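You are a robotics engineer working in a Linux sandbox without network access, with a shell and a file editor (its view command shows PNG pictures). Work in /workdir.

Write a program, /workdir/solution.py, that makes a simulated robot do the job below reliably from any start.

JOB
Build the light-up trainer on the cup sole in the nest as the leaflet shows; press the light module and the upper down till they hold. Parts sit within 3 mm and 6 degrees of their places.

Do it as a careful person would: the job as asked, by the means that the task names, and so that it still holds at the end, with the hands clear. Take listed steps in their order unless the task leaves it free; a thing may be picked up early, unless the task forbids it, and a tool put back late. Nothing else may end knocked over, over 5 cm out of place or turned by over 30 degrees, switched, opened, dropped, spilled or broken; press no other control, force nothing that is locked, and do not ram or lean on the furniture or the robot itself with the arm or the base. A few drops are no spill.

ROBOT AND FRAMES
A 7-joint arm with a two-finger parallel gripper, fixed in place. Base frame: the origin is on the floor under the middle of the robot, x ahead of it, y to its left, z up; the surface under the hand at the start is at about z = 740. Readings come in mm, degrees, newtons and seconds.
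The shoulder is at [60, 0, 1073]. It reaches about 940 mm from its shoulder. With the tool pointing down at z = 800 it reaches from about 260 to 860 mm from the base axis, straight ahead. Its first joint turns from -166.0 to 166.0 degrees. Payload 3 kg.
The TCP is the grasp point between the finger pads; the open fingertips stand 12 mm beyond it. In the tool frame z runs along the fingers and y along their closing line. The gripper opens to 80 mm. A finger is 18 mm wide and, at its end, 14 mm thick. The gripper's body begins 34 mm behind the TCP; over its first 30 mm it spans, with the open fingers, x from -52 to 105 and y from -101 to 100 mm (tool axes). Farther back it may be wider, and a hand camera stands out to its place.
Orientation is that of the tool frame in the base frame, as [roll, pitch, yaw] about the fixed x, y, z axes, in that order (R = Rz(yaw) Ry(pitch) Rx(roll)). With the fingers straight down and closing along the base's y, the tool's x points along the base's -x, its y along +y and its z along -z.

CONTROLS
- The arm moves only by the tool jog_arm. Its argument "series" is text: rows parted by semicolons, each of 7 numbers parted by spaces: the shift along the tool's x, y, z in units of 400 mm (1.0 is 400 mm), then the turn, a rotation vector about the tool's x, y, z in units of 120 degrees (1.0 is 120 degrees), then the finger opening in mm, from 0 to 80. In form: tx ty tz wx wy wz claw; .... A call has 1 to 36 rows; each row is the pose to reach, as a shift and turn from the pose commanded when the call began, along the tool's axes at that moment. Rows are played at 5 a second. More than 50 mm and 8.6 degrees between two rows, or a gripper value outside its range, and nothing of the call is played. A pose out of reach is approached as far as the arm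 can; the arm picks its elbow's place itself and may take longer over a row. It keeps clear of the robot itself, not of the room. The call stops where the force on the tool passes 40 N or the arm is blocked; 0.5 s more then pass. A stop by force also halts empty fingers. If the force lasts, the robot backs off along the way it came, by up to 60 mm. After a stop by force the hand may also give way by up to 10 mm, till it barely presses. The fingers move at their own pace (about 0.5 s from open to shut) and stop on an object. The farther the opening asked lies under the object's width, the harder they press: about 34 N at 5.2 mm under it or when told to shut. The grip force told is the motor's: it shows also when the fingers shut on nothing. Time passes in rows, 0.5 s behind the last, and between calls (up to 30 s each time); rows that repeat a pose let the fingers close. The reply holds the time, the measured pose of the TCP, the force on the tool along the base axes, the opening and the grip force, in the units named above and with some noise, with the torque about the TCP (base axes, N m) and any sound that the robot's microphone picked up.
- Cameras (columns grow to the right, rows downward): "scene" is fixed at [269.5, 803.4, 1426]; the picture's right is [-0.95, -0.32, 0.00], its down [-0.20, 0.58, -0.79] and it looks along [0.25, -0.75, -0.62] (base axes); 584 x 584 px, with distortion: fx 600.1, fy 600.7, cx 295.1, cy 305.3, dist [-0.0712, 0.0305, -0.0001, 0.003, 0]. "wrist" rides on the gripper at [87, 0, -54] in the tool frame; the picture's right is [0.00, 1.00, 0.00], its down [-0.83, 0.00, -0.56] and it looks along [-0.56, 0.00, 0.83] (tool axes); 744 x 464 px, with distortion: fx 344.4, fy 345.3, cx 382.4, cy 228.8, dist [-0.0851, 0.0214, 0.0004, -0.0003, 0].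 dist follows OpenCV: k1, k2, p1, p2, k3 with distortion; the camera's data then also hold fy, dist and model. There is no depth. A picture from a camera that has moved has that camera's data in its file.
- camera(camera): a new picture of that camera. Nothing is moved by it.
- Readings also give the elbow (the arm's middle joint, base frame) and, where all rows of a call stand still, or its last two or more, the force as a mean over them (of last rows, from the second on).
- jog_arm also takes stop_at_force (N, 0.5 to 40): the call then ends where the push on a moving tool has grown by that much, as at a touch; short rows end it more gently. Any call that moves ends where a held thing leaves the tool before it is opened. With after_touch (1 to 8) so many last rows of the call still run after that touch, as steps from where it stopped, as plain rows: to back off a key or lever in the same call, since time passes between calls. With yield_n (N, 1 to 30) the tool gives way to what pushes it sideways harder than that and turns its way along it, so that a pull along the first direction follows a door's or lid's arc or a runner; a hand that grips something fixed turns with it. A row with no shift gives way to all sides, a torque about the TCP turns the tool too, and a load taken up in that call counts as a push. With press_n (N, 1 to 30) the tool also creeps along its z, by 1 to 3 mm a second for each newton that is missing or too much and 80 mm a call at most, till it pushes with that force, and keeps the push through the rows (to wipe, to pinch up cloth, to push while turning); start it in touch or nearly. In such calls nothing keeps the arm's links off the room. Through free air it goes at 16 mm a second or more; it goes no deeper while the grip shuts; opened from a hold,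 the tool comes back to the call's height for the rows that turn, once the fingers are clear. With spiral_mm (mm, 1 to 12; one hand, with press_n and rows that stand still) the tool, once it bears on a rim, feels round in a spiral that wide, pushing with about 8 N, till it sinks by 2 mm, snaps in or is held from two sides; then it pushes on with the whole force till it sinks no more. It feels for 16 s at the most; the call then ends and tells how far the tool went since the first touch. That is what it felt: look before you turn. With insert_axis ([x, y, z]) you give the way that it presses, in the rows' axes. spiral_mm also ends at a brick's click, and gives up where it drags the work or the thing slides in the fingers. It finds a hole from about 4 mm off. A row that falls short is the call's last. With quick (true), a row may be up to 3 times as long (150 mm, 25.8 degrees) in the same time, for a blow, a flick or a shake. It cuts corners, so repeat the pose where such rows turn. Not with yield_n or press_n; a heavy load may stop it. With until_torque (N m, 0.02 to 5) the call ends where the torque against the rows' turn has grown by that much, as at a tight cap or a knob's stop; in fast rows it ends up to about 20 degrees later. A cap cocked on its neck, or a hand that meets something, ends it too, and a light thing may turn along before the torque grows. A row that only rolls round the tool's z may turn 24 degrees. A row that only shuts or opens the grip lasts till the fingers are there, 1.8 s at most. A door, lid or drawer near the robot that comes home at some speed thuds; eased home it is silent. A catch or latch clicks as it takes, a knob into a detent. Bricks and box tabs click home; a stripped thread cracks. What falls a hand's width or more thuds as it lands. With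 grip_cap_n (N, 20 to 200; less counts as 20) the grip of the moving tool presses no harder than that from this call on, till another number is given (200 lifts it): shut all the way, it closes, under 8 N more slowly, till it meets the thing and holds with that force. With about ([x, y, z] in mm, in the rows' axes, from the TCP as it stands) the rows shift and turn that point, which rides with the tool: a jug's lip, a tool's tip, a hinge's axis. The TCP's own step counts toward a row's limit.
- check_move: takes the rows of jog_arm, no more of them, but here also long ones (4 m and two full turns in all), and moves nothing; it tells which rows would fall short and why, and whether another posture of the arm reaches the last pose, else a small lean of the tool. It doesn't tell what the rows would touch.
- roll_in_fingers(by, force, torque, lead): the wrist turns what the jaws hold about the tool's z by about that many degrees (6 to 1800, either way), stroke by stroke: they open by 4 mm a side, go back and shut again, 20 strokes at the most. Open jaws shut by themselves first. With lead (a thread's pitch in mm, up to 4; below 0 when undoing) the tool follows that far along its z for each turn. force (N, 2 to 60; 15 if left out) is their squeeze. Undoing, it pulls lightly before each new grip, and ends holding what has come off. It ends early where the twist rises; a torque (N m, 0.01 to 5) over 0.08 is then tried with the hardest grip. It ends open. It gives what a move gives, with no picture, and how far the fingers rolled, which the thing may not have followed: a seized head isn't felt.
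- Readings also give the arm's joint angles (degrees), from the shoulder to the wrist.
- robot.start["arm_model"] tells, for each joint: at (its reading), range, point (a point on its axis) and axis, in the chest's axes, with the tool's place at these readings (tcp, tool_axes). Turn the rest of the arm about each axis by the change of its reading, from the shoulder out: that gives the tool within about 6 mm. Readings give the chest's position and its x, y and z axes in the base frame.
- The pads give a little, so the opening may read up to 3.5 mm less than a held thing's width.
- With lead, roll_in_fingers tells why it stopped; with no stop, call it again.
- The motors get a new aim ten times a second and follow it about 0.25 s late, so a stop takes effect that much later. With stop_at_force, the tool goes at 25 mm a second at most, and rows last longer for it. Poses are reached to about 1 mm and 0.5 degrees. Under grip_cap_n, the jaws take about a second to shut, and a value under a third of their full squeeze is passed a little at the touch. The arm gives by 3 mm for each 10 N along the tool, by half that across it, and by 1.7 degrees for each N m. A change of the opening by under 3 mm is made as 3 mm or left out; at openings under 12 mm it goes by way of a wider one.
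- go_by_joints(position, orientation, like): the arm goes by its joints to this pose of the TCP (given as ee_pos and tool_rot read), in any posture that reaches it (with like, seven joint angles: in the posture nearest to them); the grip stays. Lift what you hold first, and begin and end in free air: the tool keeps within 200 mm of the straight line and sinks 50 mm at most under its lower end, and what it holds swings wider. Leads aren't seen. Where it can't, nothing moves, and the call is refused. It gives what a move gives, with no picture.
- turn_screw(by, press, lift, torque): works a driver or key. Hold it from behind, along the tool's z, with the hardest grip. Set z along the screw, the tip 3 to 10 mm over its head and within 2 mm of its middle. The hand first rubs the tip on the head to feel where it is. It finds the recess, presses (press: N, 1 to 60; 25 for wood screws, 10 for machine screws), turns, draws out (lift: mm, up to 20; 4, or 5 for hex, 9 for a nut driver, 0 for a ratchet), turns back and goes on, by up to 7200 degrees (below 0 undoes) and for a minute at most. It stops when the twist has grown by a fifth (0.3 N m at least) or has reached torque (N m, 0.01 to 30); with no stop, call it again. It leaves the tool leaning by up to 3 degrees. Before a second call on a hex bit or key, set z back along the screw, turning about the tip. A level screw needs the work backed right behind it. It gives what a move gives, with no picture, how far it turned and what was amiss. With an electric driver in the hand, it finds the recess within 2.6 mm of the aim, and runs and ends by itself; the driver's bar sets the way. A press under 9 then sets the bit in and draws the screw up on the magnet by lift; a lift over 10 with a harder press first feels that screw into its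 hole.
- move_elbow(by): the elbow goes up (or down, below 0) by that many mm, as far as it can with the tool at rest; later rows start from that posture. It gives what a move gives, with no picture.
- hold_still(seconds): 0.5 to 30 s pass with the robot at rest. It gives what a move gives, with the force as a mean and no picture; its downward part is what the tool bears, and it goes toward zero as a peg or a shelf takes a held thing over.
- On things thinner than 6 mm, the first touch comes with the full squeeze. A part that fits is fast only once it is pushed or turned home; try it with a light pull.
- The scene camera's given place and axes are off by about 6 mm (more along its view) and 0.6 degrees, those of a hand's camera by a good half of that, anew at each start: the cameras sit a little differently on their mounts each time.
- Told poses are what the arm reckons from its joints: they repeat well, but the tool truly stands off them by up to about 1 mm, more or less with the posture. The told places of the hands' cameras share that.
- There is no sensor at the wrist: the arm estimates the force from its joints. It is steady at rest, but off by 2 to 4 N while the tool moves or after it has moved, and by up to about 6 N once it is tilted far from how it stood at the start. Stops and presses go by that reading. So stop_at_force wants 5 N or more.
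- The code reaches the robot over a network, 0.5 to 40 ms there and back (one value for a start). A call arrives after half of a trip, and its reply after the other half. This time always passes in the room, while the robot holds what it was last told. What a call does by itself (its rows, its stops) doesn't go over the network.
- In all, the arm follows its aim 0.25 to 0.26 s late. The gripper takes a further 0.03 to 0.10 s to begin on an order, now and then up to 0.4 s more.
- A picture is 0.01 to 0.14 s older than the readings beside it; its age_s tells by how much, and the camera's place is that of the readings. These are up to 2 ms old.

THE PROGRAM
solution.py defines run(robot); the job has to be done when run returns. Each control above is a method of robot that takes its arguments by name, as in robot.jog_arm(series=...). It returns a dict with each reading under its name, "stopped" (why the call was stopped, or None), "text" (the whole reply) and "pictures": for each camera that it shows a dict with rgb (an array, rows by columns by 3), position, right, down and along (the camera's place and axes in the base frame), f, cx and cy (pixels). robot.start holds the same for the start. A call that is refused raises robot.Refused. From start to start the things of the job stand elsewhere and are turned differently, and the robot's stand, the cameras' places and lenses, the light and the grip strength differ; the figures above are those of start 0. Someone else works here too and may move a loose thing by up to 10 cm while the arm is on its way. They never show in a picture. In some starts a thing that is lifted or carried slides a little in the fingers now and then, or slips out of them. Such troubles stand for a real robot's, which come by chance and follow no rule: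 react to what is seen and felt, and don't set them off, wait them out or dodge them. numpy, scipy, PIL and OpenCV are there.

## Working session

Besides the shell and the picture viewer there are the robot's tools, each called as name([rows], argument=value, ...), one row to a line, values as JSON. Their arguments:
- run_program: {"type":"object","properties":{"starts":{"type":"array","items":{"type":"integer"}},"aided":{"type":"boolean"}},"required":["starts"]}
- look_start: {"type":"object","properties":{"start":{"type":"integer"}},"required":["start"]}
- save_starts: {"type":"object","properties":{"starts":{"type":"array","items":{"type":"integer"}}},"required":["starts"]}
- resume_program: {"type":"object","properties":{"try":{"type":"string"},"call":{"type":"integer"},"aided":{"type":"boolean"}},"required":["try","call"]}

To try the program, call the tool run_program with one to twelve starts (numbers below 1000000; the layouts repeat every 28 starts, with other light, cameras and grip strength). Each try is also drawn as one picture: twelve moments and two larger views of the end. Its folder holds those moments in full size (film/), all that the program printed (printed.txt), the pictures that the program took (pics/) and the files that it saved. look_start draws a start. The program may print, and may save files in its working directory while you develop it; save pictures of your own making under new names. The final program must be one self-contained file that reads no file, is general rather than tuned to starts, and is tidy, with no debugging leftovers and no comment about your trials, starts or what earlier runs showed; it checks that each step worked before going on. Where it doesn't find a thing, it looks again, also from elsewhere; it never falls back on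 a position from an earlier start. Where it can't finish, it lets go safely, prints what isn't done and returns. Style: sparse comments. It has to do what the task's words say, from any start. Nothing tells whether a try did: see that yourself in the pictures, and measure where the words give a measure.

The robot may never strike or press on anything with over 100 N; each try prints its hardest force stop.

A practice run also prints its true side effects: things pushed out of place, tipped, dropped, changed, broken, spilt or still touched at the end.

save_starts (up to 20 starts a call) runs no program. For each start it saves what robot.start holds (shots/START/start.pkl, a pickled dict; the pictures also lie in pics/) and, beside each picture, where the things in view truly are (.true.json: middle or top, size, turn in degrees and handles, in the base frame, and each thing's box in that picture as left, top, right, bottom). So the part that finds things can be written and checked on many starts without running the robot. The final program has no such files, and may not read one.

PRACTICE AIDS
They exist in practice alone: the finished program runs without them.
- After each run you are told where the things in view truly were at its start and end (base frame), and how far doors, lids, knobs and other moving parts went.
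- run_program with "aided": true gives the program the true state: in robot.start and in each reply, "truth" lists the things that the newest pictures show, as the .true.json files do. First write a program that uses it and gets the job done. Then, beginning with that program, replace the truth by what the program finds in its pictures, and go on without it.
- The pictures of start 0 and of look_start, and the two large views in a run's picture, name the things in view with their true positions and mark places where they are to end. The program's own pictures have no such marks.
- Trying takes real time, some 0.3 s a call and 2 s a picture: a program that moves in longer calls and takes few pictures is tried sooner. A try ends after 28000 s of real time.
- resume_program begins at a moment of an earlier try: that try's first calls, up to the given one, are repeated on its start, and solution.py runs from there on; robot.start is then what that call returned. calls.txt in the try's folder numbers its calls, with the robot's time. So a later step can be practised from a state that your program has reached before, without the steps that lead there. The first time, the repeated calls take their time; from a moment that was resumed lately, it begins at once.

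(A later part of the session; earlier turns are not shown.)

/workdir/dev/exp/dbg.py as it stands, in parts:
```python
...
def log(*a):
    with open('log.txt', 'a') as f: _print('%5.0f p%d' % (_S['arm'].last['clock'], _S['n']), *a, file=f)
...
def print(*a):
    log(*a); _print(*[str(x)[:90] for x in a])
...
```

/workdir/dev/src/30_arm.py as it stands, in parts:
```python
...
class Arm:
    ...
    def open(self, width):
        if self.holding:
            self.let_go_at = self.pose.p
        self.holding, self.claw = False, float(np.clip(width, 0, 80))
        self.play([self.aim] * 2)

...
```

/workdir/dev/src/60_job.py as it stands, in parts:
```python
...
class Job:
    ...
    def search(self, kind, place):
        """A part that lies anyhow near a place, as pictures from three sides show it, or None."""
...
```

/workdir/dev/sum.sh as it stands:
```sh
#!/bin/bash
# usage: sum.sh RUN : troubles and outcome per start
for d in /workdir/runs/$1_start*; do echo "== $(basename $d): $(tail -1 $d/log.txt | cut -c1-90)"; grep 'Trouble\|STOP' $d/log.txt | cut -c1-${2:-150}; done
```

run_program(starts=[5,6,14,16,19,20,21,23,24], aided=true)

```text
start 5: the program ran to its end; ended at 809 s after 549 calls; force stops 0; side effects: none; picture: runs/033_start5/film.png
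truly, at the start (base frame, mm): heel pod middle [323.0, -265.0, 747.0], turned 163.0 degrees; heel pod middle [573.0, -458.0, 747.0], turned 50.0 degrees; heel pod middle [418.0, -301.0, 747.0], turned 129.0 degrees; forefoot pod middle [365.0, -344.0, 747.0], turned -127.0 degrees; forefoot pod middle [326.0, -486.0, 747.0], turned 40.0 degrees; light bar middle [490.0, -526.0, 747.0], turned -145.0 degrees; light bar middle [312.0, -321.0, 747.0], turned 175.0 degrees; arch support middle [366.0, -766.0, 747.0], turned 131.0 degrees; toe pad middle [358.0, -587.0, 748.0], turned 73.0 degrees; midsole middle [693.0, -106.0, 744.0], turned 63.0 degrees; light module middle [431.0, -613.0, 747.0], turned 4.0 degrees; lasted upper middle [875.0, -332.0, 774.0], turned 142.0 degrees; cup sole middle [465.0, -399.0, 766.0], turned -135.0 degrees
truly, at the end (base frame, mm): lasted upper middle [466.0, -398.0, 836.0], turned -135.0 degrees; cup sole middle [465.0, -399.0, 766.0], turned -135.0 degrees; leaflet middle [682.0, -596.0, 873.0], turned -133.0 degrees
Trouble: the light bar is not where it was seen
solution.py:1303: UserWarning: Gimbal lock detected. Setting third angle to zero since it is not possible to uniquely determine all angles.
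  log('examine', kind.name, [(p.pose, round(p.score, 2)) for p in found])  #D
The trainer is built.

start 6: the program ran to its end; ended at 937 s after 621 calls; force stops 0; side effects: none; picture: runs/033_start6/film.png
truly, at the start (base frame, mm): heel pod middle [463.0, 185.0, 747.0], turned -92.0 degrees; heel pod middle [675.0, 314.0, 747.0], turned -18.0 degrees; heel pod middle [467.0, 426.0, 747.0], turned -52.0 degrees; forefoot pod middle [532.0, 382.0, 747.0], turned -61.0 degrees; forefoot pod middle [507.0, 587.0, 747.0], turned 70.0 degrees; light bar middle [477.0, 268.0, 747.0], turned 62.0 degrees; light bar middle [232.0, 577.0, 747.0], turned 141.0 degrees; arch support middle [543.0, 453.0, 747.0], turned 68.0 degrees; toe pad middle [463.0, 644.0, 748.0], turned 170.0 degrees; midsole middle [133.0, 612.0, 744.0], turned 55.0 degrees; light module middle [575.0, 301.0, 747.0], turned 13.0 degrees; lasted upper middle [332.0, 783.0, 771.0], turned 141.0 degrees; cup sole middle [364.0, 571.0, 766.0], turned -45.0 degrees
truly, at the end (base frame, mm): lasted upper middle [363.0, 572.0, 836.0], turned -45.0 degrees; cup sole middle [363.0, 571.0, 766.0], turned -45.0 degrees; leaflet middle [553.0, 819.0, 873.0], turned -48.0 degrees
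solution.py:1303: UserWarning: Gimbal lock detected. Setting third angle to zero since it is not possible to uniquely determine all angles.
  log('examine', kind.name, [(p.pose, round(p.score, 2)) for p in found])  #D
Trouble: the part left the fingers
Trouble: the part left the fingers
Trouble: the part left the fingers
The trainer is built.

start 14: the program ran to its end; ended at 929 s after 610 calls; force stops 0; side effects: none; picture: runs/033_start14/film.png
truly, at the start (base frame, mm): heel pod middle [691.0, 559.0, 747.0], turned -30.0 degrees; heel pod middle [575.0, 235.0, 747.0], turned -90.0 degrees; heel pod middle [475.0, 628.0, 747.0], turned 138.0 degrees; forefoot pod middle [140.0, 652.0, 747.0], turned -81.0 degrees; forefoot pod middle [615.0, 409.0, 747.0], turned -18.0 degrees; light bar middle [464.0, 676.0, 747.0], turned -31.0 degrees; light bar middle [625.0, 357.0, 747.0], turned -77.0 degrees; arch support middle [449.0, 355.0, 747.0], turned 37.0 degrees; toe pad middle [586.0, 560.0, 748.0], turned 97.0 degrees; midsole middle [-5.0, 684.0, 744.0], turned 12.0 degrees; light module middle [299.0, 381.0, 747.0], turned 115.0 degrees; lasted upper middle [165.0, 875.0, 774.0], turned 144.0 degrees; cup sole middle [328.0, 606.0, 766.0], turned -45.0 degrees
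truly, at the end (base frame, mm): lasted upper middle [328.0, 607.0, 836.0], turned -45.0 degrees; cup sole middle [328.0, 606.0, 766.0], turned -45.0 degrees; leaflet middle [493.0, 840.0, 873.0], turned -49.0 degrees
solution.py:1303: UserWarning: Gimbal lock detected. Setting third angle to zero since it is not possible to uniquely determine all angles.
  log('examine', kind.name, [(p.pose, round(p.score, 2)) for p in found])  #D
The trainer is built.

start 16: the program ran to its end; ended at 721 s after 496 calls; force stops 0; side effects: none; picture: runs/033_start16/film.png
truly, at the start (base frame, mm): heel pod middle [612.0, 440.0, 747.0], turned 96.0 degrees; heel pod middle [625.0, 238.0, 747.0], turned 139.0 degrees; heel pod middle [595.0, 362.0, 747.0], turned 112.0 degrees; forefoot pod middle [623.0, 542.0, 747.0], turned -116.0 degrees; forefoot pod middle [546.0, 145.0, 747.0], turned -65.0 degrees; light bar middle [464.0, 625.0, 747.0], turned -42.0 degrees; light bar middle [416.0, 392.0, 747.0], turned -2.0 degrees; arch support middle [644.0, 305.0, 747.0], turned -55.0 degrees; toe pad middle [746.0, 96.0, 748.0], turned -40.0 degrees; midsole middle [203.0, 524.0, 744.0], turned -31.0 degrees; light module middle [705.0, 384.0, 747.0], turned -22.0 degrees; lasted upper middle [347.0, 837.0, 774.0], turned -167.0 degrees; cup sole middle [470.0, 465.0, 766.0], turned -45.0 degrees
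truly, at the end (base frame, mm): lasted upper middle [470.0, 465.0, 836.0], turned -45.0 degrees; cup sole middle [470.0, 465.0, 766.0], turned -45.0 degrees; leaflet middle [706.0, 663.0, 873.0], turned -44.0 degrees
Trouble: the part left the fingers
The trainer is built.

start 19: the program ran to its end; ended at 896 s after 577 calls; force stops 0; side effects: none; picture: runs/033_start19/film.png
truly, at the start (base frame, mm): heel pod middle [505.0, -28.0, 747.0], turned -51.0 degrees; heel pod middle [681.0, -244.0, 747.0], turned 143.0 degrees; heel pod middle [344.0, -97.0, 747.0], turned 57.0 degrees; forefoot pod middle [629.0, -71.0, 747.0], turned -92.0 degrees; forefoot pod middle [709.0, -1.0, 747.0], turned -35.0 degrees; light bar middle [583.0, -200.0, 747.0], turned -150.0 degrees; light bar middle [543.0, -115.0, 747.0], turned -150.0 degrees; arch support middle [708.0, 100.0, 747.0], turned 10.0 degrees; toe pad middle [758.0, -205.0, 748.0], turned 33.0 degrees; midsole middle [444.0, 324.0, 744.0], turned -20.0 degrees; light module middle [817.0, -168.0, 747.0], turned 10.0 degrees; lasted upper middle [787.0, 445.0, 774.0], turned 84.0 degrees; cup sole middle [611.0, 97.0, 766.0], turned -90.0 degrees
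truly, at the end (base frame, mm): lasted upper middle [611.0, 98.0, 836.0], turned -90.0 degrees; cup sole middle [611.0, 97.0, 766.0], turned -90.0 degrees; leaflet middle [919.0, 96.0, 873.0], turned -93.0 degrees
solution.py:1303: UserWarning: Gimbal lock detected. Setting third angle to zero since it is not possible to uniquely determine all angles.
  log('examine', kind.name, [(p.pose, round(p.score, 2)) for p in found])  #D
The trainer is built.

start 20: the program ran to its end; ended at 791 s after 526 calls; force stops 0; side effects: none; picture: runs/033_start20/film.png
truly, at the start (base frame, mm): heel pod middle [269.0, 399.0, 747.0], turned -4.0 degrees; heel pod middle [688.0, 471.0, 747.0], turned -84.0 degrees; heel pod middle [345.0, 293.0, 747.0], turned -5.0 degrees; forefoot pod middle [576.0, 304.0, 747.0], turned -137.0 degrees; forefoot pod middle [399.0, 310.0, 747.0], turned 149.0 degrees; light bar middle [776.0, 494.0, 747.0], turned 171.0 degrees; light bar middle [620.0, 507.0, 747.0], turned -170.0 degrees; arch support middle [698.0, 184.0, 747.0], turned -78.0 degrees; toe pad middle [513.0, 620.0, 748.0], turned -167.0 degrees; midsole middle [46.0, 612.0, 744.0], turned 62.0 degrees; light module middle [616.0, 423.0, 747.0], turned -170.0 degrees; lasted upper middle [229.0, 827.0, 774.0], turned -61.0 degrees
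truly, at the end (base frame, mm): lasted upper middle [434.0, 501.0, 836.0], turned -45.0 degrees; cup sole middle [434.0, 501.0, 766.0], turned -45.0 degrees; leaflet middle [657.0, 727.0, 873.0], turned -45.0 degrees
Trouble: the fingers missed the forefoot pod
Trouble: the part left the fingers
The trainer is built.

start 21: the program ran to its end; ended at 760 s after 515 calls; force stops 0; side effects: none; picture: runs/033_start21/film.png
truly, at the start (base frame, mm): heel pod middle [414.0, 308.0, 747.0], turned 34.0 degrees; heel pod middle [616.0, 382.0, 747.0], turned 66.0 degrees; heel pod middle [526.0, 527.0, 747.0], turned 13.0 degrees; forefoot pod middle [651.0, 503.0, 747.0], turned 9.0 degrees; forefoot pod middle [447.0, 611.0, 747.0], turned -87.0 degrees; light bar middle [504.0, 578.0, 747.0], turned 146.0 degrees; light bar middle [634.0, 274.0, 747.0], turned -169.0 degrees; arch support middle [690.0, 423.0, 747.0], turned 77.0 degrees; toe pad middle [576.0, 449.0, 748.0], turned 15.0 degrees; midsole middle [161.0, 662.0, 744.0], turned -42.0 degrees; light module middle [582.0, 297.0, 747.0], turned 179.0 degrees; lasted upper middle [281.0, 825.0, 774.0], turned 149.0 degrees; cup sole middle [399.0, 535.0, 766.0], turned -45.0 degrees
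truly, at the end (base frame, mm): lasted upper middle [398.0, 536.0, 836.0], turned -45.0 degrees; cup sole middle [399.0, 536.0, 766.0], turned -45.0 degrees; leaflet middle [621.0, 763.0, 873.0], turned -45.0 degrees
The trainer is built.

start 23: the program ran to its end; ended at 810 s after 546 calls; force stops 0; side effects: none; picture: runs/033_start23/film.png
truly, at the start (base frame, mm): heel pod middle [543.0, 577.0, 747.0], turned -15.0 degrees; heel pod middle [647.0, 330.0, 747.0], turned 73.0 degrees; heel pod middle [399.0, 384.0, 747.0], turned -145.0 degrees; forefoot pod middle [411.0, 268.0, 747.0], turned -129.0 degrees; forefoot pod middle [262.0, 408.0, 747.0], turned -21.0 degrees; light bar middle [615.0, 410.0, 747.0], turned 168.0 degrees; light bar middle [688.0, 428.0, 747.0], turned -122.0 degrees; arch support middle [598.0, 550.0, 747.0], turned 23.0 degrees; toe pad middle [450.0, 353.0, 748.0], turned -17.0 degrees; midsole middle [120.0, 514.0, 744.0], turned 67.0 degrees; light module middle [730.0, 350.0, 747.0], turned 166.0 degrees; lasted upper middle [349.0, 738.0, 773.0], turned 133.0 degrees
truly, at the end (base frame, mm): lasted upper middle [434.0, 501.0, 836.0], turned -45.0 degrees; cup sole middle [435.0, 500.0, 766.0], turned -45.0 degrees; leaflet middle [657.0, 727.0, 873.0], turned -45.0 degrees
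Trouble: the heel pod is not where it was seen
Trouble: the part left the fingers
The trainer is built.

start 24: the program ran to its end; ended at 831 s after 549 calls; force stops 0; side effects: none; picture: runs/033_start24/film.png
truly, at the start (base frame, mm): heel pod middle [489.0, 362.0, 747.0], turned -176.0 degrees; heel pod middle [605.0, 607.0, 747.0], turned 46.0 degrees; heel pod middle [672.0, 486.0, 747.0], turned 171.0 degrees; forefoot pod middle [365.0, 343.0, 747.0], turned -76.0 degrees; forefoot pod middle [716.0, 97.0, 747.0], turned -18.0 degrees; light bar middle [658.0, 242.0, 747.0], turned 143.0 degrees; light bar middle [593.0, 258.0, 747.0], turned 41.0 degrees; arch support middle [719.0, 344.0, 747.0], turned -53.0 degrees; toe pad middle [808.0, 396.0, 748.0], turned -167.0 degrees; midsole middle [121.0, 608.0, 744.0], turned -122.0 degrees; light module middle [466.0, 281.0, 747.0], turned 154.0 degrees; lasted upper middle [446.0, 764.0, 774.0], turned 134.0 degrees; cup sole middle [505.0, 500.0, 766.0], turned -45.0 degrees
truly, at the end (base frame, mm): lasted upper middle [504.0, 501.0, 836.0], turned -45.0 degrees; cup sole middle [505.0, 501.0, 766.0], turned -45.0 degrees; leaflet middle [727.0, 727.0, 873.0], turned -45.0 degrees
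Trouble: the lasted upper is not where it was seen
The trainer is built.
```

```bash
cd /workdir; dev/sum.sh 033 190; cat > dev/st.py <<'E'
import sys,glob,re,numpy as np
np.set_printoptions(suppress=True,precision=1,linewidth=200)
L={}; S={}; F={}; C=[]
for d in sorted(sum([glob.glob('/workdir/runs/%s_start*'%r) for r in sys.argv[1:]],[])):
    kind=None; cur=None
    for l in open(d+'/log.txt'):
        if m:=re.search(r'hover (\w+ ?\w*) slide',l): kind=m[1]; cur=[]; L.setdefault(kind,[]).append((d.split('start')[1],cur))
        elif m:=re.search(r'lower .* tip (\S+)',l): cur.append(m[1][:4])
        elif m:=re.search(r'pressed .* tip (\S+)',l): cur[-1]+='>'+m[1][:4]
        elif m:=re.search(r'sits (\w+ ?\w*) \((\S+) (\S+) \S+ \| \S+ \S+ (\S+)\) (\S+) (\S+)',l): S.setdefault(m[1],[]).append(list(map(float,m.groups()[1:])))
        elif m:=re.search(r'felt \[.*\] (\S+)',l): F.setdefault(kind,[]).append(float(m[1]))
        elif m:=re.search(r'(leaflet|calibrated) (.*)',l): C.append(d.split('start')[1]+' '+m[2][:100])
for k,v in L.items():
    print(k,'|',' '.join(c[0] for s,c in v if len(c)==1)); [print('     ',s,*c) for s,c in v if len(c)>1]
for k,v in S.items(): v=np.array(v); print(k,'max off',abs(v[:,:3]).max(0),'min share/right',v[:,3].min(),v[:,4].min(),'felt',min(F[k]),max(F[k]))
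if len(C)<30: print('\n'.join(C))
E
python dev/st.py 033
```

```text
== 033_start14:   929 p94 The trainer is built.
  103 p18 STOP stopped in row 9: the force on the tool changed by as much as was asked; the commanded pose now lies on the row's line, as far along as the tool got [265.4, 666.5, 781.5] [2.0
  188 p26 STOP stopped in row 6: the force on the tool changed by as much as was asked; the commanded pose now lies on the row's line, as far along as the tool got [292.8, 661.7, 781.4] [-0.
  189 p26 STOP stopped in row 5: the force on the tool changed by as much as was asked; the commanded pose now lies on the row's line, as far along as the tool got [292.5, 661.8, 781.2] [-0.
  200 p26 STOP stopped in row 8: the force on the tool changed by as much as was asked; the commanded pose now lies on the row's line, as far along as the tool got [292.6, 661.9, 781.7] [-0.
  202 p26 STOP stopped in row 3: the force on the tool changed by as much as was asked; the commanded pose now lies on the row's line, as far along as the tool got [292.7, 662.1, 781.6] [-1.
  236 p31 STOP stopped in row 7: the force on the tool changed by as much as was asked; the commanded pose now lies on the row's line, as far along as the tool got [270.8, 640.1, 781.4] [0.6
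  238 p31 STOP stopped in row 5: the force on the tool changed by as much as was asked; the commanded pose now lies on the row's line, as far along as the tool got [270.6, 640.2, 781.1] [0.2
  248 p31 STOP stopped in row 9: the force on the tool changed by as much as was asked; the commanded pose now lies on the row's line, as far along as the tool got [270.8, 640.5, 781.9] [0.7
  284 p37 STOP stopped in row 5: the force on the tool changed by as much as was asked; the commanded pose now lies on the row's line, as far along as the tool got [323.9, 640.6, 783.2] [1.2
  286 p37 STOP stopped in row 4: the force on the tool changed by as much as was asked; the commanded pose now lies on the row's line, as far along as the tool got [323.5, 641.0, 781.4] [0.2
  287 p37 STOP stopped in row 4: the force on the tool changed by as much as was asked; the commanded pose now lies on the row's line, as far along as the tool got [324.0, 641.0, 781.2] [0.7
  296 p37 STOP stopped in row 9: the force on the tool changed by as much as was asked; the commanded pose now lies on the row's line, as far along as the tool got [323.8, 641.1, 781.7] [0.3
  332 p42 STOP stopped in row 6: the force on the tool changed by as much as was asked; the commanded pose now lies on the row's line, as far along as the tool got [291.9, 610.0, 781.6] [1.3
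  333 p42 STOP stopped in row 4: the force on the tool changed by as much as was asked; the commanded pose now lies on the row's line, as far along as the tool got [291.8, 609.9, 781.4] [0.7
  375 p47 STOP stopped in row 8: the force on the tool changed by as much as was asked; the commanded pose now lies on the row's line, as far along as the tool got [306.2, 626.8, 780.2] [0.2
  377 p47 STOP stopped in row 3: the force on the tool changed by as much as was asked; the commanded pose now lies on the row's line, as far along as the tool got [306.2, 626.8, 779.4] [0.1
  378 p47 STOP stopped in row 4: the force on the tool changed by as much as was asked; the commanded pose now lies on the row's line, as far along as the tool got [306.2, 627.1, 779.4] [-0.
  384 p47 STOP stopped in row 9: the force on the tool changed by as much as was asked; the commanded pose now lies on the row's line, as far along as the tool got [306.3, 627.5, 783.4] [-0.
  386 p47 STOP stopped in row 4: the force on the tool changed by as much as was asked; the commanded pose now lies on the row's line, as far along as the tool got [306.3, 627.6, 783.4] [0.0
  434 p51 STOP stopped in row 4: the force on the tool changed by as much as was asked; the commanded pose now lies on the row's line, as far along as the tool got [454.7, 362.4, 764.3] [-0.
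  514 p58 STOP stopped in row 4: the force on the tool changed by as much as was asked; the commanded pose now lies on the row's line, as far along as the tool got [334.1, 600.4, 783.3] [1.7
  515 p58 STOP stopped in row 4: the force on the tool changed by as much as was asked; the commanded pose now lies on the row's line, as far along as the tool got [334.0, 600.4, 783.3] [1.2
  526 p58 STOP stopped in row 5: the force on the tool changed by as much as was asked; the commanded pose now lies on the row's line, as far along as the tool got [334.7, 599.8, 783.8] [0.5
  527 p58 STOP stopped in row 3: the force on the tool changed by as much as was asked; the commanded pose now lies on the row's line, as far along as the tool got [334.8, 599.7, 783.8] [-0.
  536 p58 STOP stopped in row 4: the force on the tool changed by as much as was asked; the commanded pose now lies on the row's line, as far along as the tool got [335.4, 601.0, 783.8] [0.3
  538 p58 STOP stopped in row 5: the force on the tool changed by as much as was asked; the commanded pose now lies on the row's line, as far along as the tool got [335.3, 600.9, 783.3] [-0.
  549 p58 STOP stopped in row 3: the force on the tool changed by as much as was asked; the commanded pose now lies on the row's line, as far along as the tool got [334.0, 601.1, 783.8] [1.0
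  550 p58 STOP stopped in row 2: the force on the tool changed by as much as was asked; the commanded pose now lies on the row's line, as far along as the tool got [334.1, 601.3, 783.8] [0.8
  560 p58 STOP stopped in row 4: the force on the tool changed by as much as was asked; the commanded pose now lies on the row's line, as far along as the tool got [333.4, 600.6, 783.0] [0.2
  561 p58 STOP stopped in row 3: the force on the tool changed by as much as was asked; the commanded pose now lies on the row's line, as far along as the tool got [333.8, 600.6, 783.3] [-0.
  568 p58 STOP stopped in row 8: the force on the tool changed by as much as was asked; the commanded pose now lies on the row's line, as far along as the tool got [333.0, 599.8, 778.0] [0.2
  570 p58 STOP stopped in row 3: the force on the tool changed by as much as was asked; the commanded pose now lies on the row's line, as far along as the tool got [332.9, 599.7, 777.8] [0.5
  577 p58 STOP stopped in row 9: the force on the tool changed by as much as was asked; the commanded pose now lies on the row's line, as far along as the tool got [334.2, 600.3, 781.8] [0.2
  616 p63 STOP stopped in row 8: the force on the tool changed by as much as was asked; the commanded pose now lies on the row's line, as far along as the tool got [371.7, 589.8, 777.1] [0.3
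  624 p63 STOP stopped in row 9: the force on the tool changed by as much as was asked; the commanded pose now lies on the row's line, as far along as the tool got [371.9, 590.3, 781.7] [-1.
  655 p68 STOP stopped in row 7: the force on the tool changed by as much as was asked; the commanded pose now lies on the row's line, as far along as the tool got [347.2, 565.0, 777.9] [0.8
  663 p68 STOP stopped in row 8: the force on the tool changed by as much as was asked; the commanded pose now lies on the row's line, as far along as the tool got [346.2, 564.3, 781.6] [-0.
  737 p76 STOP stopped in row 8: the force on the tool changed by as much as was asked; the commanded pose now lies on the row's line, as far along as the tool got [386.4, 553.6, 781.7] [-0.
  739 p76 STOP stopped in row 3: the force on the tool changed by as much as was asked; the commanded pose now lies on the row's line, as far along as the tool got [386.4, 553.7, 781.5] [-0.
  775 p81 STOP stopped in row 12: the force on the tool changed by as much as was asked; the commanded pose now lies on the row's line, as far along as the tool got [325.2, 608.9, 783.1] [0.
  798 p81 STOP stopped in row 9: the force on the tool changed by as much as was asked; the commanded pose now lies on the row's line, as far along as the tool got [276.9, 655.4, 789.6] [0.3
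  867 p89 STOP stopped in row 10: the force on the tool changed by as much as was asked; the commanded pose now lies on the row's line, as far along as the tool got [9.5, 610.2, 856.1] [0.3,
  869 p89 STOP stopped in row 3: the force on the tool changed by as much as was asked; the commanded pose now lies on the row's line, as far along as the tool got [9.3, 609.9, 856.2] [0.8, 
  904 p93 STOP stopped in row 7: the force on the tool changed by as much as was asked; the commanded pose now lies on the row's line, as far along as the tool got [280.8, 651.3, 894.2] [0.8
  906 p93 STOP stopped in row 5: the force on the tool changed by as much as was asked; the commanded pose now lies on the row's line, as far along as the tool got [280.6, 651.6, 893.3] [-1.
  907 p93 STOP stopped in row 4: the force on the tool changed by as much as was asked; the commanded pose now lies on the row's line, as far along as the tool got [280.6, 651.5, 893.3] [-0.
  917 p93 STOP stopped in row 9: the force on the tool changed by as much as was asked; the commanded pose now lies on the row's line, as far along as the tool got [290.9, 642.0, 906.8] [1.2
  919 p93 STOP stopped in row 4: the force on the tool changed by as much as was asked; the commanded pose now lies on the row's line, as far along as the tool got [290.9, 642.1, 906.8] [0.5
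== 033_start16:   721 p89 The trainer is built.
   84 p19 STOP stopped in row 4: the force on the tool changed by as much as was asked; the commanded pose now lies on the row's line, as far along as the tool got [411.7, 521.5, 782.7] [-0.
   86 p19 STOP stopped in row 4: the force on the tool changed by as much as was asked; the commanded pose now lies on the row's line, as far along as the tool got [411.6, 521.5, 782.5] [-1.
  139 p24 STOP stopped in row 6: the force on the tool changed by as much as was asked; the commanded pose now lies on the row's line, as far along as the tool got [434.5, 520.4, 781.4] [-0.
  141 p24 STOP stopped in row 5: the force on the tool changed by as much as was asked; the commanded pose now lies on the row's line, as far along as the tool got [434.6, 520.4, 781.1] [-0.
  151 p24 STOP stopped in row 9: the force on the tool changed by as much as was asked; the commanded pose now lies on the row's line, as far along as the tool got [434.1, 520.8, 781.7] [-0.
  153 p24 STOP stopped in row 3: the force on the tool changed by as much as was asked; the commanded pose now lies on the row's line, as far along as the tool got [434.1, 520.6, 781.5] [0.0
  182 p29 STOP stopped in row 6: the force on the tool changed by as much as was asked; the commanded pose now lies on the row's line, as far along as the tool got [412.4, 498.7, 781.5] [0.4
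  184 p29 STOP stopped in row 3: the force on the tool changed by as much as was asked; the commanded pose now lies on the row's line, as far along as the tool got [412.4, 498.4, 781.3] [0.6
  194 p29 STOP stopped in row 8: the force on the tool changed by as much as was asked; the commanded pose now lies on the row's line, as far along as the tool got [413.5, 499.2, 781.8] [-0.
  224 p34 STOP stopped in row 5: the held thing left the tool; the commanded pose is now the measured one [405.9, 381.0, 789.7] [0.5, 1.0, -1.6] []
  225 p34 Trouble: the part left the fingers
  265 p41 STOP stopped in row 6: the force on the tool changed by as much as was asked; the commanded pose now lies on the row's line, as far along as the tool got [465.4, 498.9, 781.2] [0.7
  267 p41 STOP stopped in row 4: the force on the tool changed by as much as was asked; the commanded pose now lies on the row's line, as far along as the tool got [465.1, 499.1, 781.1] [0.9
  276 p41 STOP stopped in row 9: the force on the tool changed by as much as was asked; the commanded pose now lies on the row's line, as far along as the tool got [465.6, 499.3, 781.7] [-0.
  310 p46 STOP stopped in row 6: the force on the tool changed by as much as was asked; the commanded pose now lies on the row's line, as far along as the tool got [433.9, 467.7, 781.2] [0.0
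  311 p46 STOP stopped in row 4: the force on the tool changed by as much as was asked; the commanded pose now lies on the row's line, as far along as the tool got [434.1, 467.7, 781.1] [0.5
  320 p46 STOP stopped in row 9: the force on the tool changed by as much as was asked; the commanded pose now lies on the row's line, as far along as the tool got [434.3, 468.0, 781.6] [0.3
  355 p51 STOP stopped in row 7: the force on the tool changed by as much as was asked; the commanded pose now lies on the row's line, as far along as the tool got [448.6, 485.0, 779.3] [-0.
  357 p51 STOP stopped in row 4: the force on the tool changed by as much as was asked; the commanded pose now lies on the row's line, as far along as the tool got [448.7, 485.1, 779.3] [0.4
  364 p51 STOP stopped in row 9: the force on the tool changed by as much as was asked; the commanded pose now lies on the row's line, as far along as the tool got [448.4, 484.9, 783.1] [-0.
  367 p51 STOP stopped in row 4: the force on the tool changed by as much as was asked; the commanded pose now lies on the row's line, as far along as the tool got [448.5, 485.0, 783.1] [-0.
  406 p56 STOP stopped in row 7: the force on the tool changed by as much as was asked; the commanded pose now lies on the row's line, as far along as the tool got [474.8, 458.0, 777.8] [0.5
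  408 p56 STOP stopped in row 4: the force on the tool changed by as much as was asked; the commanded pose now lies on the row's line, as far along as the tool got [474.7, 457.9, 777.4] [0.1
  414 p56 STOP stopped in row 8: the force on the tool changed by as much as was asked; the commanded pose now lies on the row's line, as far along as the tool got [475.5, 458.3, 781.6] [-0.
  454 p61 STOP stopped in row 7: the force on the tool changed by as much as was asked; the commanded pose now lies on the row's line, as far along as the tool got [512.9, 448.0, 777.0] [-0.
  462 p61 STOP stopped in row 9: the force on the tool changed by as much as was asked; the commanded pose now lies on the row's line, as far along as the tool got [512.7, 448.4, 781.2] [-0.
  502 p66 STOP stopped in row 9: the force on the tool changed by as much as was asked; the commanded pose now lies on the row's line, as far along as the tool got [488.4, 423.1, 781.4] [0.3
  546 p71 STOP stopped in row 9: the force on the tool changed by as much as was asked; the commanded pose now lies on the row's line, as far along as the tool got [528.9, 411.6, 781.5] [0.2
  593 p76 STOP stopped in row 9: the force on the tool changed by as much as was asked; the commanded pose now lies on the row's line, as far along as the tool got [514.1, 418.9, 789.2] [-0.
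  664 p84 STOP stopped in row 10: the force on the tool changed by as much as was asked; the commanded pose now lies on the row's line, as far along as the tool got [237.3, 659.3, 856.9] [1.
  667 p84 STOP stopped in row 3: the force on the tool changed by as much as was asked; the commanded pose now lies on the row's line, as far along as the tool got [236.9, 659.3, 857.0] [1.0
  694 p88 STOP stopped in row 8: the force on the tool changed by as much as was asked; the commanded pose now lies on the row's line, as far along as the tool got [422.6, 510.1, 893.7] [-0.
< truncated lines 83-309 >
...ine, as far along as the tool got [485.8, -378.5, 783.1] [0.
  412 p56 STOP stopped in row 4: the force on the tool changed by as much as was asked; the commanded pose now lies on the row's line, as far along as the tool got [485.8, -378.5, 783.1] [0.
  482 p64 STOP stopped in row 7: the force on the tool changed by as much as was asked; the commanded pose now lies on the row's line, as far along as the tool got [458.4, -404.2, 778.2] [-0
  484 p64 STOP stopped in row 3: the force on the tool changed by as much as was asked; the commanded pose now lies on the row's line, as far along as the tool got [458.8, -404.0, 778.1] [0.
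  490 p64 STOP stopped in row 9: the force on the tool changed by as much as was asked; the commanded pose now lies on the row's line, as far along as the tool got [458.3, -404.1, 781.6] [-0
  492 p64 STOP stopped in row 3: the force on the tool changed by as much as was asked; the commanded pose now lies on the row's line, as far along as the tool got [458.5, -404.2, 781.5] [-1
  529 p69 STOP stopped in row 9: the force on the tool changed by as much as was asked; the commanded pose now lies on the row's line, as far along as the tool got [449.6, -442.6, 781.9] [-0
  566 p74 STOP stopped in row 4: the force on the tool changed by as much as was asked; the commanded pose now lies on the row's line, as far along as the tool got [423.4, -417.8, 782.7] [0.
  568 p74 STOP stopped in row 3: the force on the tool changed by as much as was asked; the commanded pose now lies on the row's line, as far along as the tool got [423.3, -417.8, 782.2] [-1
  576 p74 STOP stopped in row 8: the force on the tool changed by as much as was asked; the commanded pose now lies on the row's line, as far along as the tool got [423.7, -417.8, 781.9] [0.
  615 p79 STOP stopped in row 4: the force on the tool changed by as much as was asked; the commanded pose now lies on the row's line, as far along as the tool got [412.5, -458.0, 782.7] [0.
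  616 p79 STOP stopped in row 3: the force on the tool changed by as much as was asked; the commanded pose now lies on the row's line, as far along as the tool got [412.5, -458.0, 782.5] [0.
  624 p79 STOP stopped in row 8: the force on the tool changed by as much as was asked; the commanded pose now lies on the row's line, as far along as the tool got [412.7, -456.7, 781.8] [-0
  626 p79 STOP stopped in row 3: the force on the tool changed by as much as was asked; the commanded pose now lies on the row's line, as far along as the tool got [412.4, -457.5, 781.6] [-0
  666 p84 STOP stopped in row 13: the force on the tool changed by as much as was asked; the commanded pose now lies on the row's line, as far along as the tool got [467.8, -395.1, 783.4] [0
  670 p84 STOP stopped in row 3: the force on the tool changed by as much as was asked; the commanded pose now lies on the row's line, as far along as the tool got [467.8, -395.1, 783.5] [0.
  754 p92 STOP stopped in row 7: the force on the tool changed by as much as was asked; the commanded pose now lies on the row's line, as far along as the tool got [768.2, -189.6, 862.1] [0.
  756 p92 STOP stopped in row 4: the force on the tool changed by as much as was asked; the commanded pose now lies on the row's line, as far along as the tool got [768.6, -189.7, 861.7] [0.
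  785 p96 STOP stopped in row 8: the force on the tool changed by as much as was asked; the commanded pose now lies on the row's line, as far along as the tool got [510.8, -351.9, 894.1] [-0
  787 p96 STOP stopped in row 3: the force on the tool changed by as much as was asked; the commanded pose now lies on the row's line, as far along as the tool got [510.3, -351.9, 894.2] [0.
  796 p96 STOP stopped in row 7: the force on the tool changed by as much as was asked; the commanded pose now lies on the row's line, as far along as the tool got [500.8, -361.6, 906.8] [1.
  798 p96 STOP stopped in row 3: the force on the tool changed by as much as was asked; the commanded pose now lies on the row's line, as far along as the tool got [501.1, -361.8, 906.8] [0.
== 033_start6:   937 p113 The trainer is built.
   87 p18 STOP stopped in row 7: the force on the tool changed by as much as was asked; the commanded pose now lies on the row's line, as far along as the tool got [304.5, 628.7, 783.1] [-1.
   89 p18 STOP stopped in row 4: the force on the tool changed by as much as was asked; the commanded pose now lies on the row's line, as far along as the tool got [304.2, 628.5, 782.9] [-0.
  140 p23 STOP stopped in row 6: the force on the tool changed by as much as was asked; the commanded pose now lies on the row's line, as far along as the tool got [327.5, 626.7, 781.9] [0.7
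  142 p23 STOP stopped in row 4: the force on the tool changed by as much as was asked; the commanded pose now lies on the row's line, as far along as the tool got [327.9, 626.5, 781.8] [0.2
  152 p23 STOP stopped in row 9: the force on the tool changed by as much as was asked; the commanded pose now lies on the row's line, as far along as the tool got [328.6, 627.3, 781.6] [0.2
  155 p23 STOP stopped in row 3: the force on the tool changed by as much as was asked; the commanded pose now lies on the row's line, as far along as the tool got [328.7, 627.3, 781.5] [0.2
  189 p28 STOP stopped in row 5: the force on the tool changed by as much as was asked; the commanded pose now lies on the row's line, as far along as the tool got [306.7, 605.3, 782.0] [0.1
  191 p28 STOP stopped in row 5: the force on the tool changed by as much as was asked; the commanded pose now lies on the row's line, as far along as the tool got [306.4, 605.3, 781.3] [-0.
  192 p28 STOP stopped in row 4: the force on the tool changed by as much as was asked; the commanded pose now lies on the row's line, as far along as the tool got [306.9, 605.5, 781.2] [-0.
  202 p28 STOP stopped in row 9: the force on the tool changed by as much as was asked; the commanded pose now lies on the row's line, as far along as the tool got [306.0, 604.7, 781.9] [-1.
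  235 p33 STOP stopped in row 6: the force on the tool changed by as much as was asked; the commanded pose now lies on the row's line, as far along as the tool got [359.1, 606.4, 782.1] [0.2
  237 p33 STOP stopped in row 4: the force on the tool changed by as much as was asked; the commanded pose now lies on the row's line, as far along as the tool got [359.1, 606.4, 781.9] [0.7
  245 p33 STOP stopped in row 9: the force on the tool changed by as much as was asked; the commanded pose now lies on the row's line, as far along as the tool got [359.3, 606.1, 782.0] [0.9
  284 p38 STOP stopped in row 6: the force on the tool changed by as much as was asked; the commanded pose now lies on the row's line, as far along as the tool got [328.5, 574.9, 781.9] [0.1
  285 p38 STOP stopped in row 4: the force on the tool changed by as much as was asked; the commanded pose now lies on the row's line, as far along as the tool got [328.4, 574.9, 781.6] [0.2
  294 p38 STOP stopped in row 9: the force on the tool changed by as much as was asked; the commanded pose now lies on the row's line, as far along as the tool got [328.0, 575.6, 782.0] [0.2
  335 p43 STOP stopped in row 8: the force on the tool changed by as much as was asked; the commanded pose now lies on the row's line, as far along as the tool got [342.5, 592.2, 782.1] [-0.
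  337 p43 STOP stopped in row 4: the force on the tool changed by as much as was asked; the commanded pose now lies on the row's line, as far along as the tool got [342.5, 592.4, 782.1] [-0.
  343 p43 STOP stopped in row 7: the force on the tool changed by as much as was asked; the commanded pose now lies on the row's line, as far along as the tool got [342.3, 592.2, 783.4] [-0.
  345 p43 STOP stopped in row 4: the force on the tool changed by as much as was asked; the commanded pose now lies on the row's line, as far along as the tool got [342.3, 592.2, 783.4] [-0.
  449 p53 STOP stopped in row 9: the held thing left the tool; the commanded pose is now the measured one [448.2, 530.4, 828.7] [1.0, -0.9, -0.5] []
  452 p53 Trouble: the part left the fingers
  504 p59 STOP stopped in row 4: the force on the tool changed by as much as was asked; the commanded pose now lies on the row's line, as far along as the tool got [567.8, 450.4, 757.8] [-0.
  535 p63 STOP stopped in row 8: the force on the tool changed by as much as was asked; the commanded pose now lies on the row's line, as far along as the tool got [368.2, 564.6, 778.1] [0.7
  537 p63 STOP stopped in row 3: the force on the tool changed by as much as was asked; the commanded pose now lies on the row's line, as far along as the tool got [367.8, 564.6, 778.0] [0.9
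  569 p68 STOP stopped in row 8: the force on the tool changed by as much as was asked; the commanded pose now lies on the row's line, as far along as the tool got [407.3, 553.9, 777.9] [0.0
  576 p68 STOP stopped in row 9: the force on the tool changed by as much as was asked; the commanded pose now lies on the row's line, as far along as the tool got [407.3, 554.9, 782.0] [0.3
  611 p73 STOP stopped in row 8: the force on the tool changed by as much as was asked; the commanded pose now lies on the row's line, as far along as the tool got [381.1, 529.1, 777.1] [0.7
  619 p73 STOP stopped in row 9: the force on the tool changed by as much as was asked; the commanded pose now lies on the row's line, as far along as the tool got [381.5, 529.1, 781.8] [0.8
  645 p77 STOP stopped in row 4: the force on the tool changed by as much as was asked; the commanded pose now lies on the row's line, as far along as the tool got [573.1, 451.9, 756.0] [0.5
  681 p81 STOP stopped in row 7: the force on the tool changed by as much as was asked; the commanded pose now lies on the row's line, as far along as the tool got [421.4, 518.0, 782.0] [0.5
  683 p81 STOP stopped in row 5: the force on the tool changed by as much as was asked; the commanded pose now lies on the row's line, as far along as the tool got [421.6, 518.2, 777.4] [0.3
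  690 p81 STOP stopped in row 9: the force on the tool changed by as much as was asked; the commanded pose now lies on the row's line, as far along as the tool got [421.3, 517.9, 782.1] [-0.
  736 p86 STOP stopped in row 9: the force on the tool changed by as much as was asked; the commanded pose now lies on the row's line, as far along as the tool got [407.4, 525.2, 789.6] [-0.
  806 p95 STOP stopped in row 5: the held thing left the tool; the commanded pose is now the measured one [163.6, 703.7, 787.1] [-0.4, 1.1, -0.9] []
  808 p95 Trouble: the part left the fingers
  845 p100 STOP stopped in row 8: the force on the tool changed by as much as was asked; the commanded pose now lies on the row's line, as far along as the tool got [131.3, 722.8, 858.4] [1.
  847 p100 STOP stopped in row 3: the force on the tool changed by as much as was asked; the commanded pose now lies on the row's line, as far along as the tool got [131.6, 722.6, 858.5] [1.
  873 p105 STOP stopped in row 5: the held thing left the tool; the commanded pose is now the measured one [107.4, 767.8, 878.3] [-0.4, -1.2, -0.8] []
  875 p105 Trouble: the part left the fingers
  916 p112 STOP stopped in row 9: the force on the tool changed by as much as was asked; the commanded pose now lies on the row's line, as far along as the tool got [316.9, 617.4, 900.3] [-0
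  918 p112 STOP stopped in row 4: the force on the tool changed by as much as was asked; the commanded pose now lies on the row's line, as far along as the tool got [317.1, 617.7, 900.1] [-0
  925 p112 STOP stopped in row 9: the force on the tool changed by as much as was asked; the commanded pose now lies on the row's line, as far along as the tool got [326.5, 606.9, 907.1] [-1
  928 p112 STOP stopped in row 4: the force on the tool changed by as much as was asked; the commanded pose now lies on the row's line, as far along as the tool got [326.4, 607.1, 907.1] [-1
heel pod | 4.2 8.28>7.68 8.18>7.48 9.68>8.98 8.23>7.23 8.44>7.14 4.1 7.97>7.17 8.0>7.4 3.37 6.79>6.59 7.42>7.12 4.39 7.87>6.97 7.99>6.79 4.53 8.97>7.77 8.65>7.85 2.92 7.44>5.84 7.88>5.98 3.89 8.1>6.5 8.32>7.22 9.45>7.65 8.37>6.97 7.73>6.73
light bar | 8.27>7.77 8.46>7.76 8.19>6.99 8.2>7.3 8.29>6.99 8.67>7.77 8.4>8.1 7.68>6.68 9.9>7.3 10.3>7.26 8.94>7.84 9.73>8.33 7.09>5.99 7.0>5.8 8.43>6.93 9.6>7.7 8.46>6.86 8.14>6.94
light module | 6.46 6.4>6.2 9.58>7.08 7.67>6.47 7.83>7.13 6.31 7.6>6.4 8.58
      19 9.9>9.0 7.1>6.2
arch support | 4.51 4.94 3.68 10.3>4.79 4.85 4.04 4.87 4.56
      14 10.4>10.1 10.9>10.5 10.4>9.27 10.9>10.4 10.4>9.97 4.97
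forefoot pod | 3.78 4.78 3.6 4.0 3.85 3.34 3.41 7.31>2.61 9.08>3.18 3.69 3.33 3.36 3.35 3.18 4.18 8.98>3.78 3.93 3.42
toe pad | 4.77 4.41 4.02 11.0>10.2 5.28 4.06 3.15 9.27>3.57 3.61
midsole | 9.96 9.82 10.9 10.4 11.0 10.4 9.93 10.2 9.2
lasted upper | 120.>120. 120.>119. 118. 120.>120. 120.>120. 119. 120.>120. 126.
      19 122.>121. 121.>121.
heel pod max off [1.4 1.8 0. ] min share/right 0.6 0.94 felt -1.32 0.47
light bar max off [1.2 1.3 2.9] min share/right 0.53 0.89 felt -1.02 0.54
light module max off [1.1 1.5 0.6] min share/right 0.66 0.79 felt 1.01 2.23
arch support max off [0.9 1.3 0.4] min share/right 0.83 1.0 felt -1.06 -0.03
forefoot pod max off [0.7 1.  0. ] min share/right 0.63 0.96 felt -1.19 0.43
toe pad max off [2.8 1.  2.6] min share/right 0.39 0.98 felt -1.25 0.36
midsole max off [1.4 0.8 0.4] min share/right 0.58 1.0 felt -1.0 0.66
lasted upper max off [0.7 1.5 0.6] min share/right 0.78 0.93 felt 1.48 3.04
14 (-4.7 -2.3 5.4 | -0.1 0.2 -0.5) (327.0 605.8 760.7 | 0.0 0.0 -44.6) 0.2457688770358317
14 (-53.2 -37.0 0.0 | 0.0 0.0 -4.1) [0.81 1.   0.83]
16 (-4.2 -1.4 -14.9 | -0.1 0.4 0.1) (468.5 464.1 760.9 | 0.0 0.0 -45.0) 0.1089359107496074
16 (29.0 -11.1 0.0 | 0.0 0.0 0.9) [0.84 1.   0.87]
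19 (-3.2 0.7 0.1 | 0.1 -0.3 0.7) (610.0 97.3 761.1 | 0.0 0.0 -90.6) 0.1292092867159652
19 (-6.2 -9.9 0.0 | 0.0 0.0 -3.2) [0.85 1.   0.84]
20 (-1.3 -2.5 -1.6 | 0.2 0.6 0.0) (433.3 500.4 762.3 | 0.0 0.0 -45.1) 0.18882916622470292
20 (-3.5 0.1 0.0 | 0.0 0.0 -0.1) [0.79 1.   0.82]
21 (4.8 2.0 -0.9 | -0.2 -0.4 0.4) (396.5 534.9 760.7 | 0.0 0.0 -45.9) 0.21119978137196235
21 (-7.2 -0.8 0.0 | 0.0 0.0 -0.5) [0.81 1.   0.84]
23 (2.3 2.7 -3.2 | -0.4 -0.3 0.4) (433.7 500.5 761.0 | 0.0 0.0 -45.2) 0.10931786545831837
23 (-3.5 0.1 0.0 | 0.0 0.0 -0.0) [0.83 1.   0.84]
24 (-3.1 4.4 1.5 | -0.1 0.1 -0.2) (504.3 499.9 761.9 | 0.0 0.0 -44.9) 0.1961920594901841
24 (-2.2 0.9 0.0 | 0.0 0.0 -0.0) [0.77 1.   0.8 ]
5 (-4.1 0.3 -5.0 | 0.0 -0.1 -0.0) (464.9 -397.1 761.2 | 0.0 0.0 -134.7) 0.1655418725924965
5 (-10.1 -25.8 0.0 | 0.0 0.0 1.9) [0.81 1.   0.82]
6 (-4.8 0.8 9.0 | -0.1 0.0 0.2) (362.0 570.3 761.5 | 0.0 0.0 -45.0) 0.1704757049767925
6 (-45.9 -9.6 0.0 | 0.0 0.0 -2.9) [0.78 1.   0.81]
```

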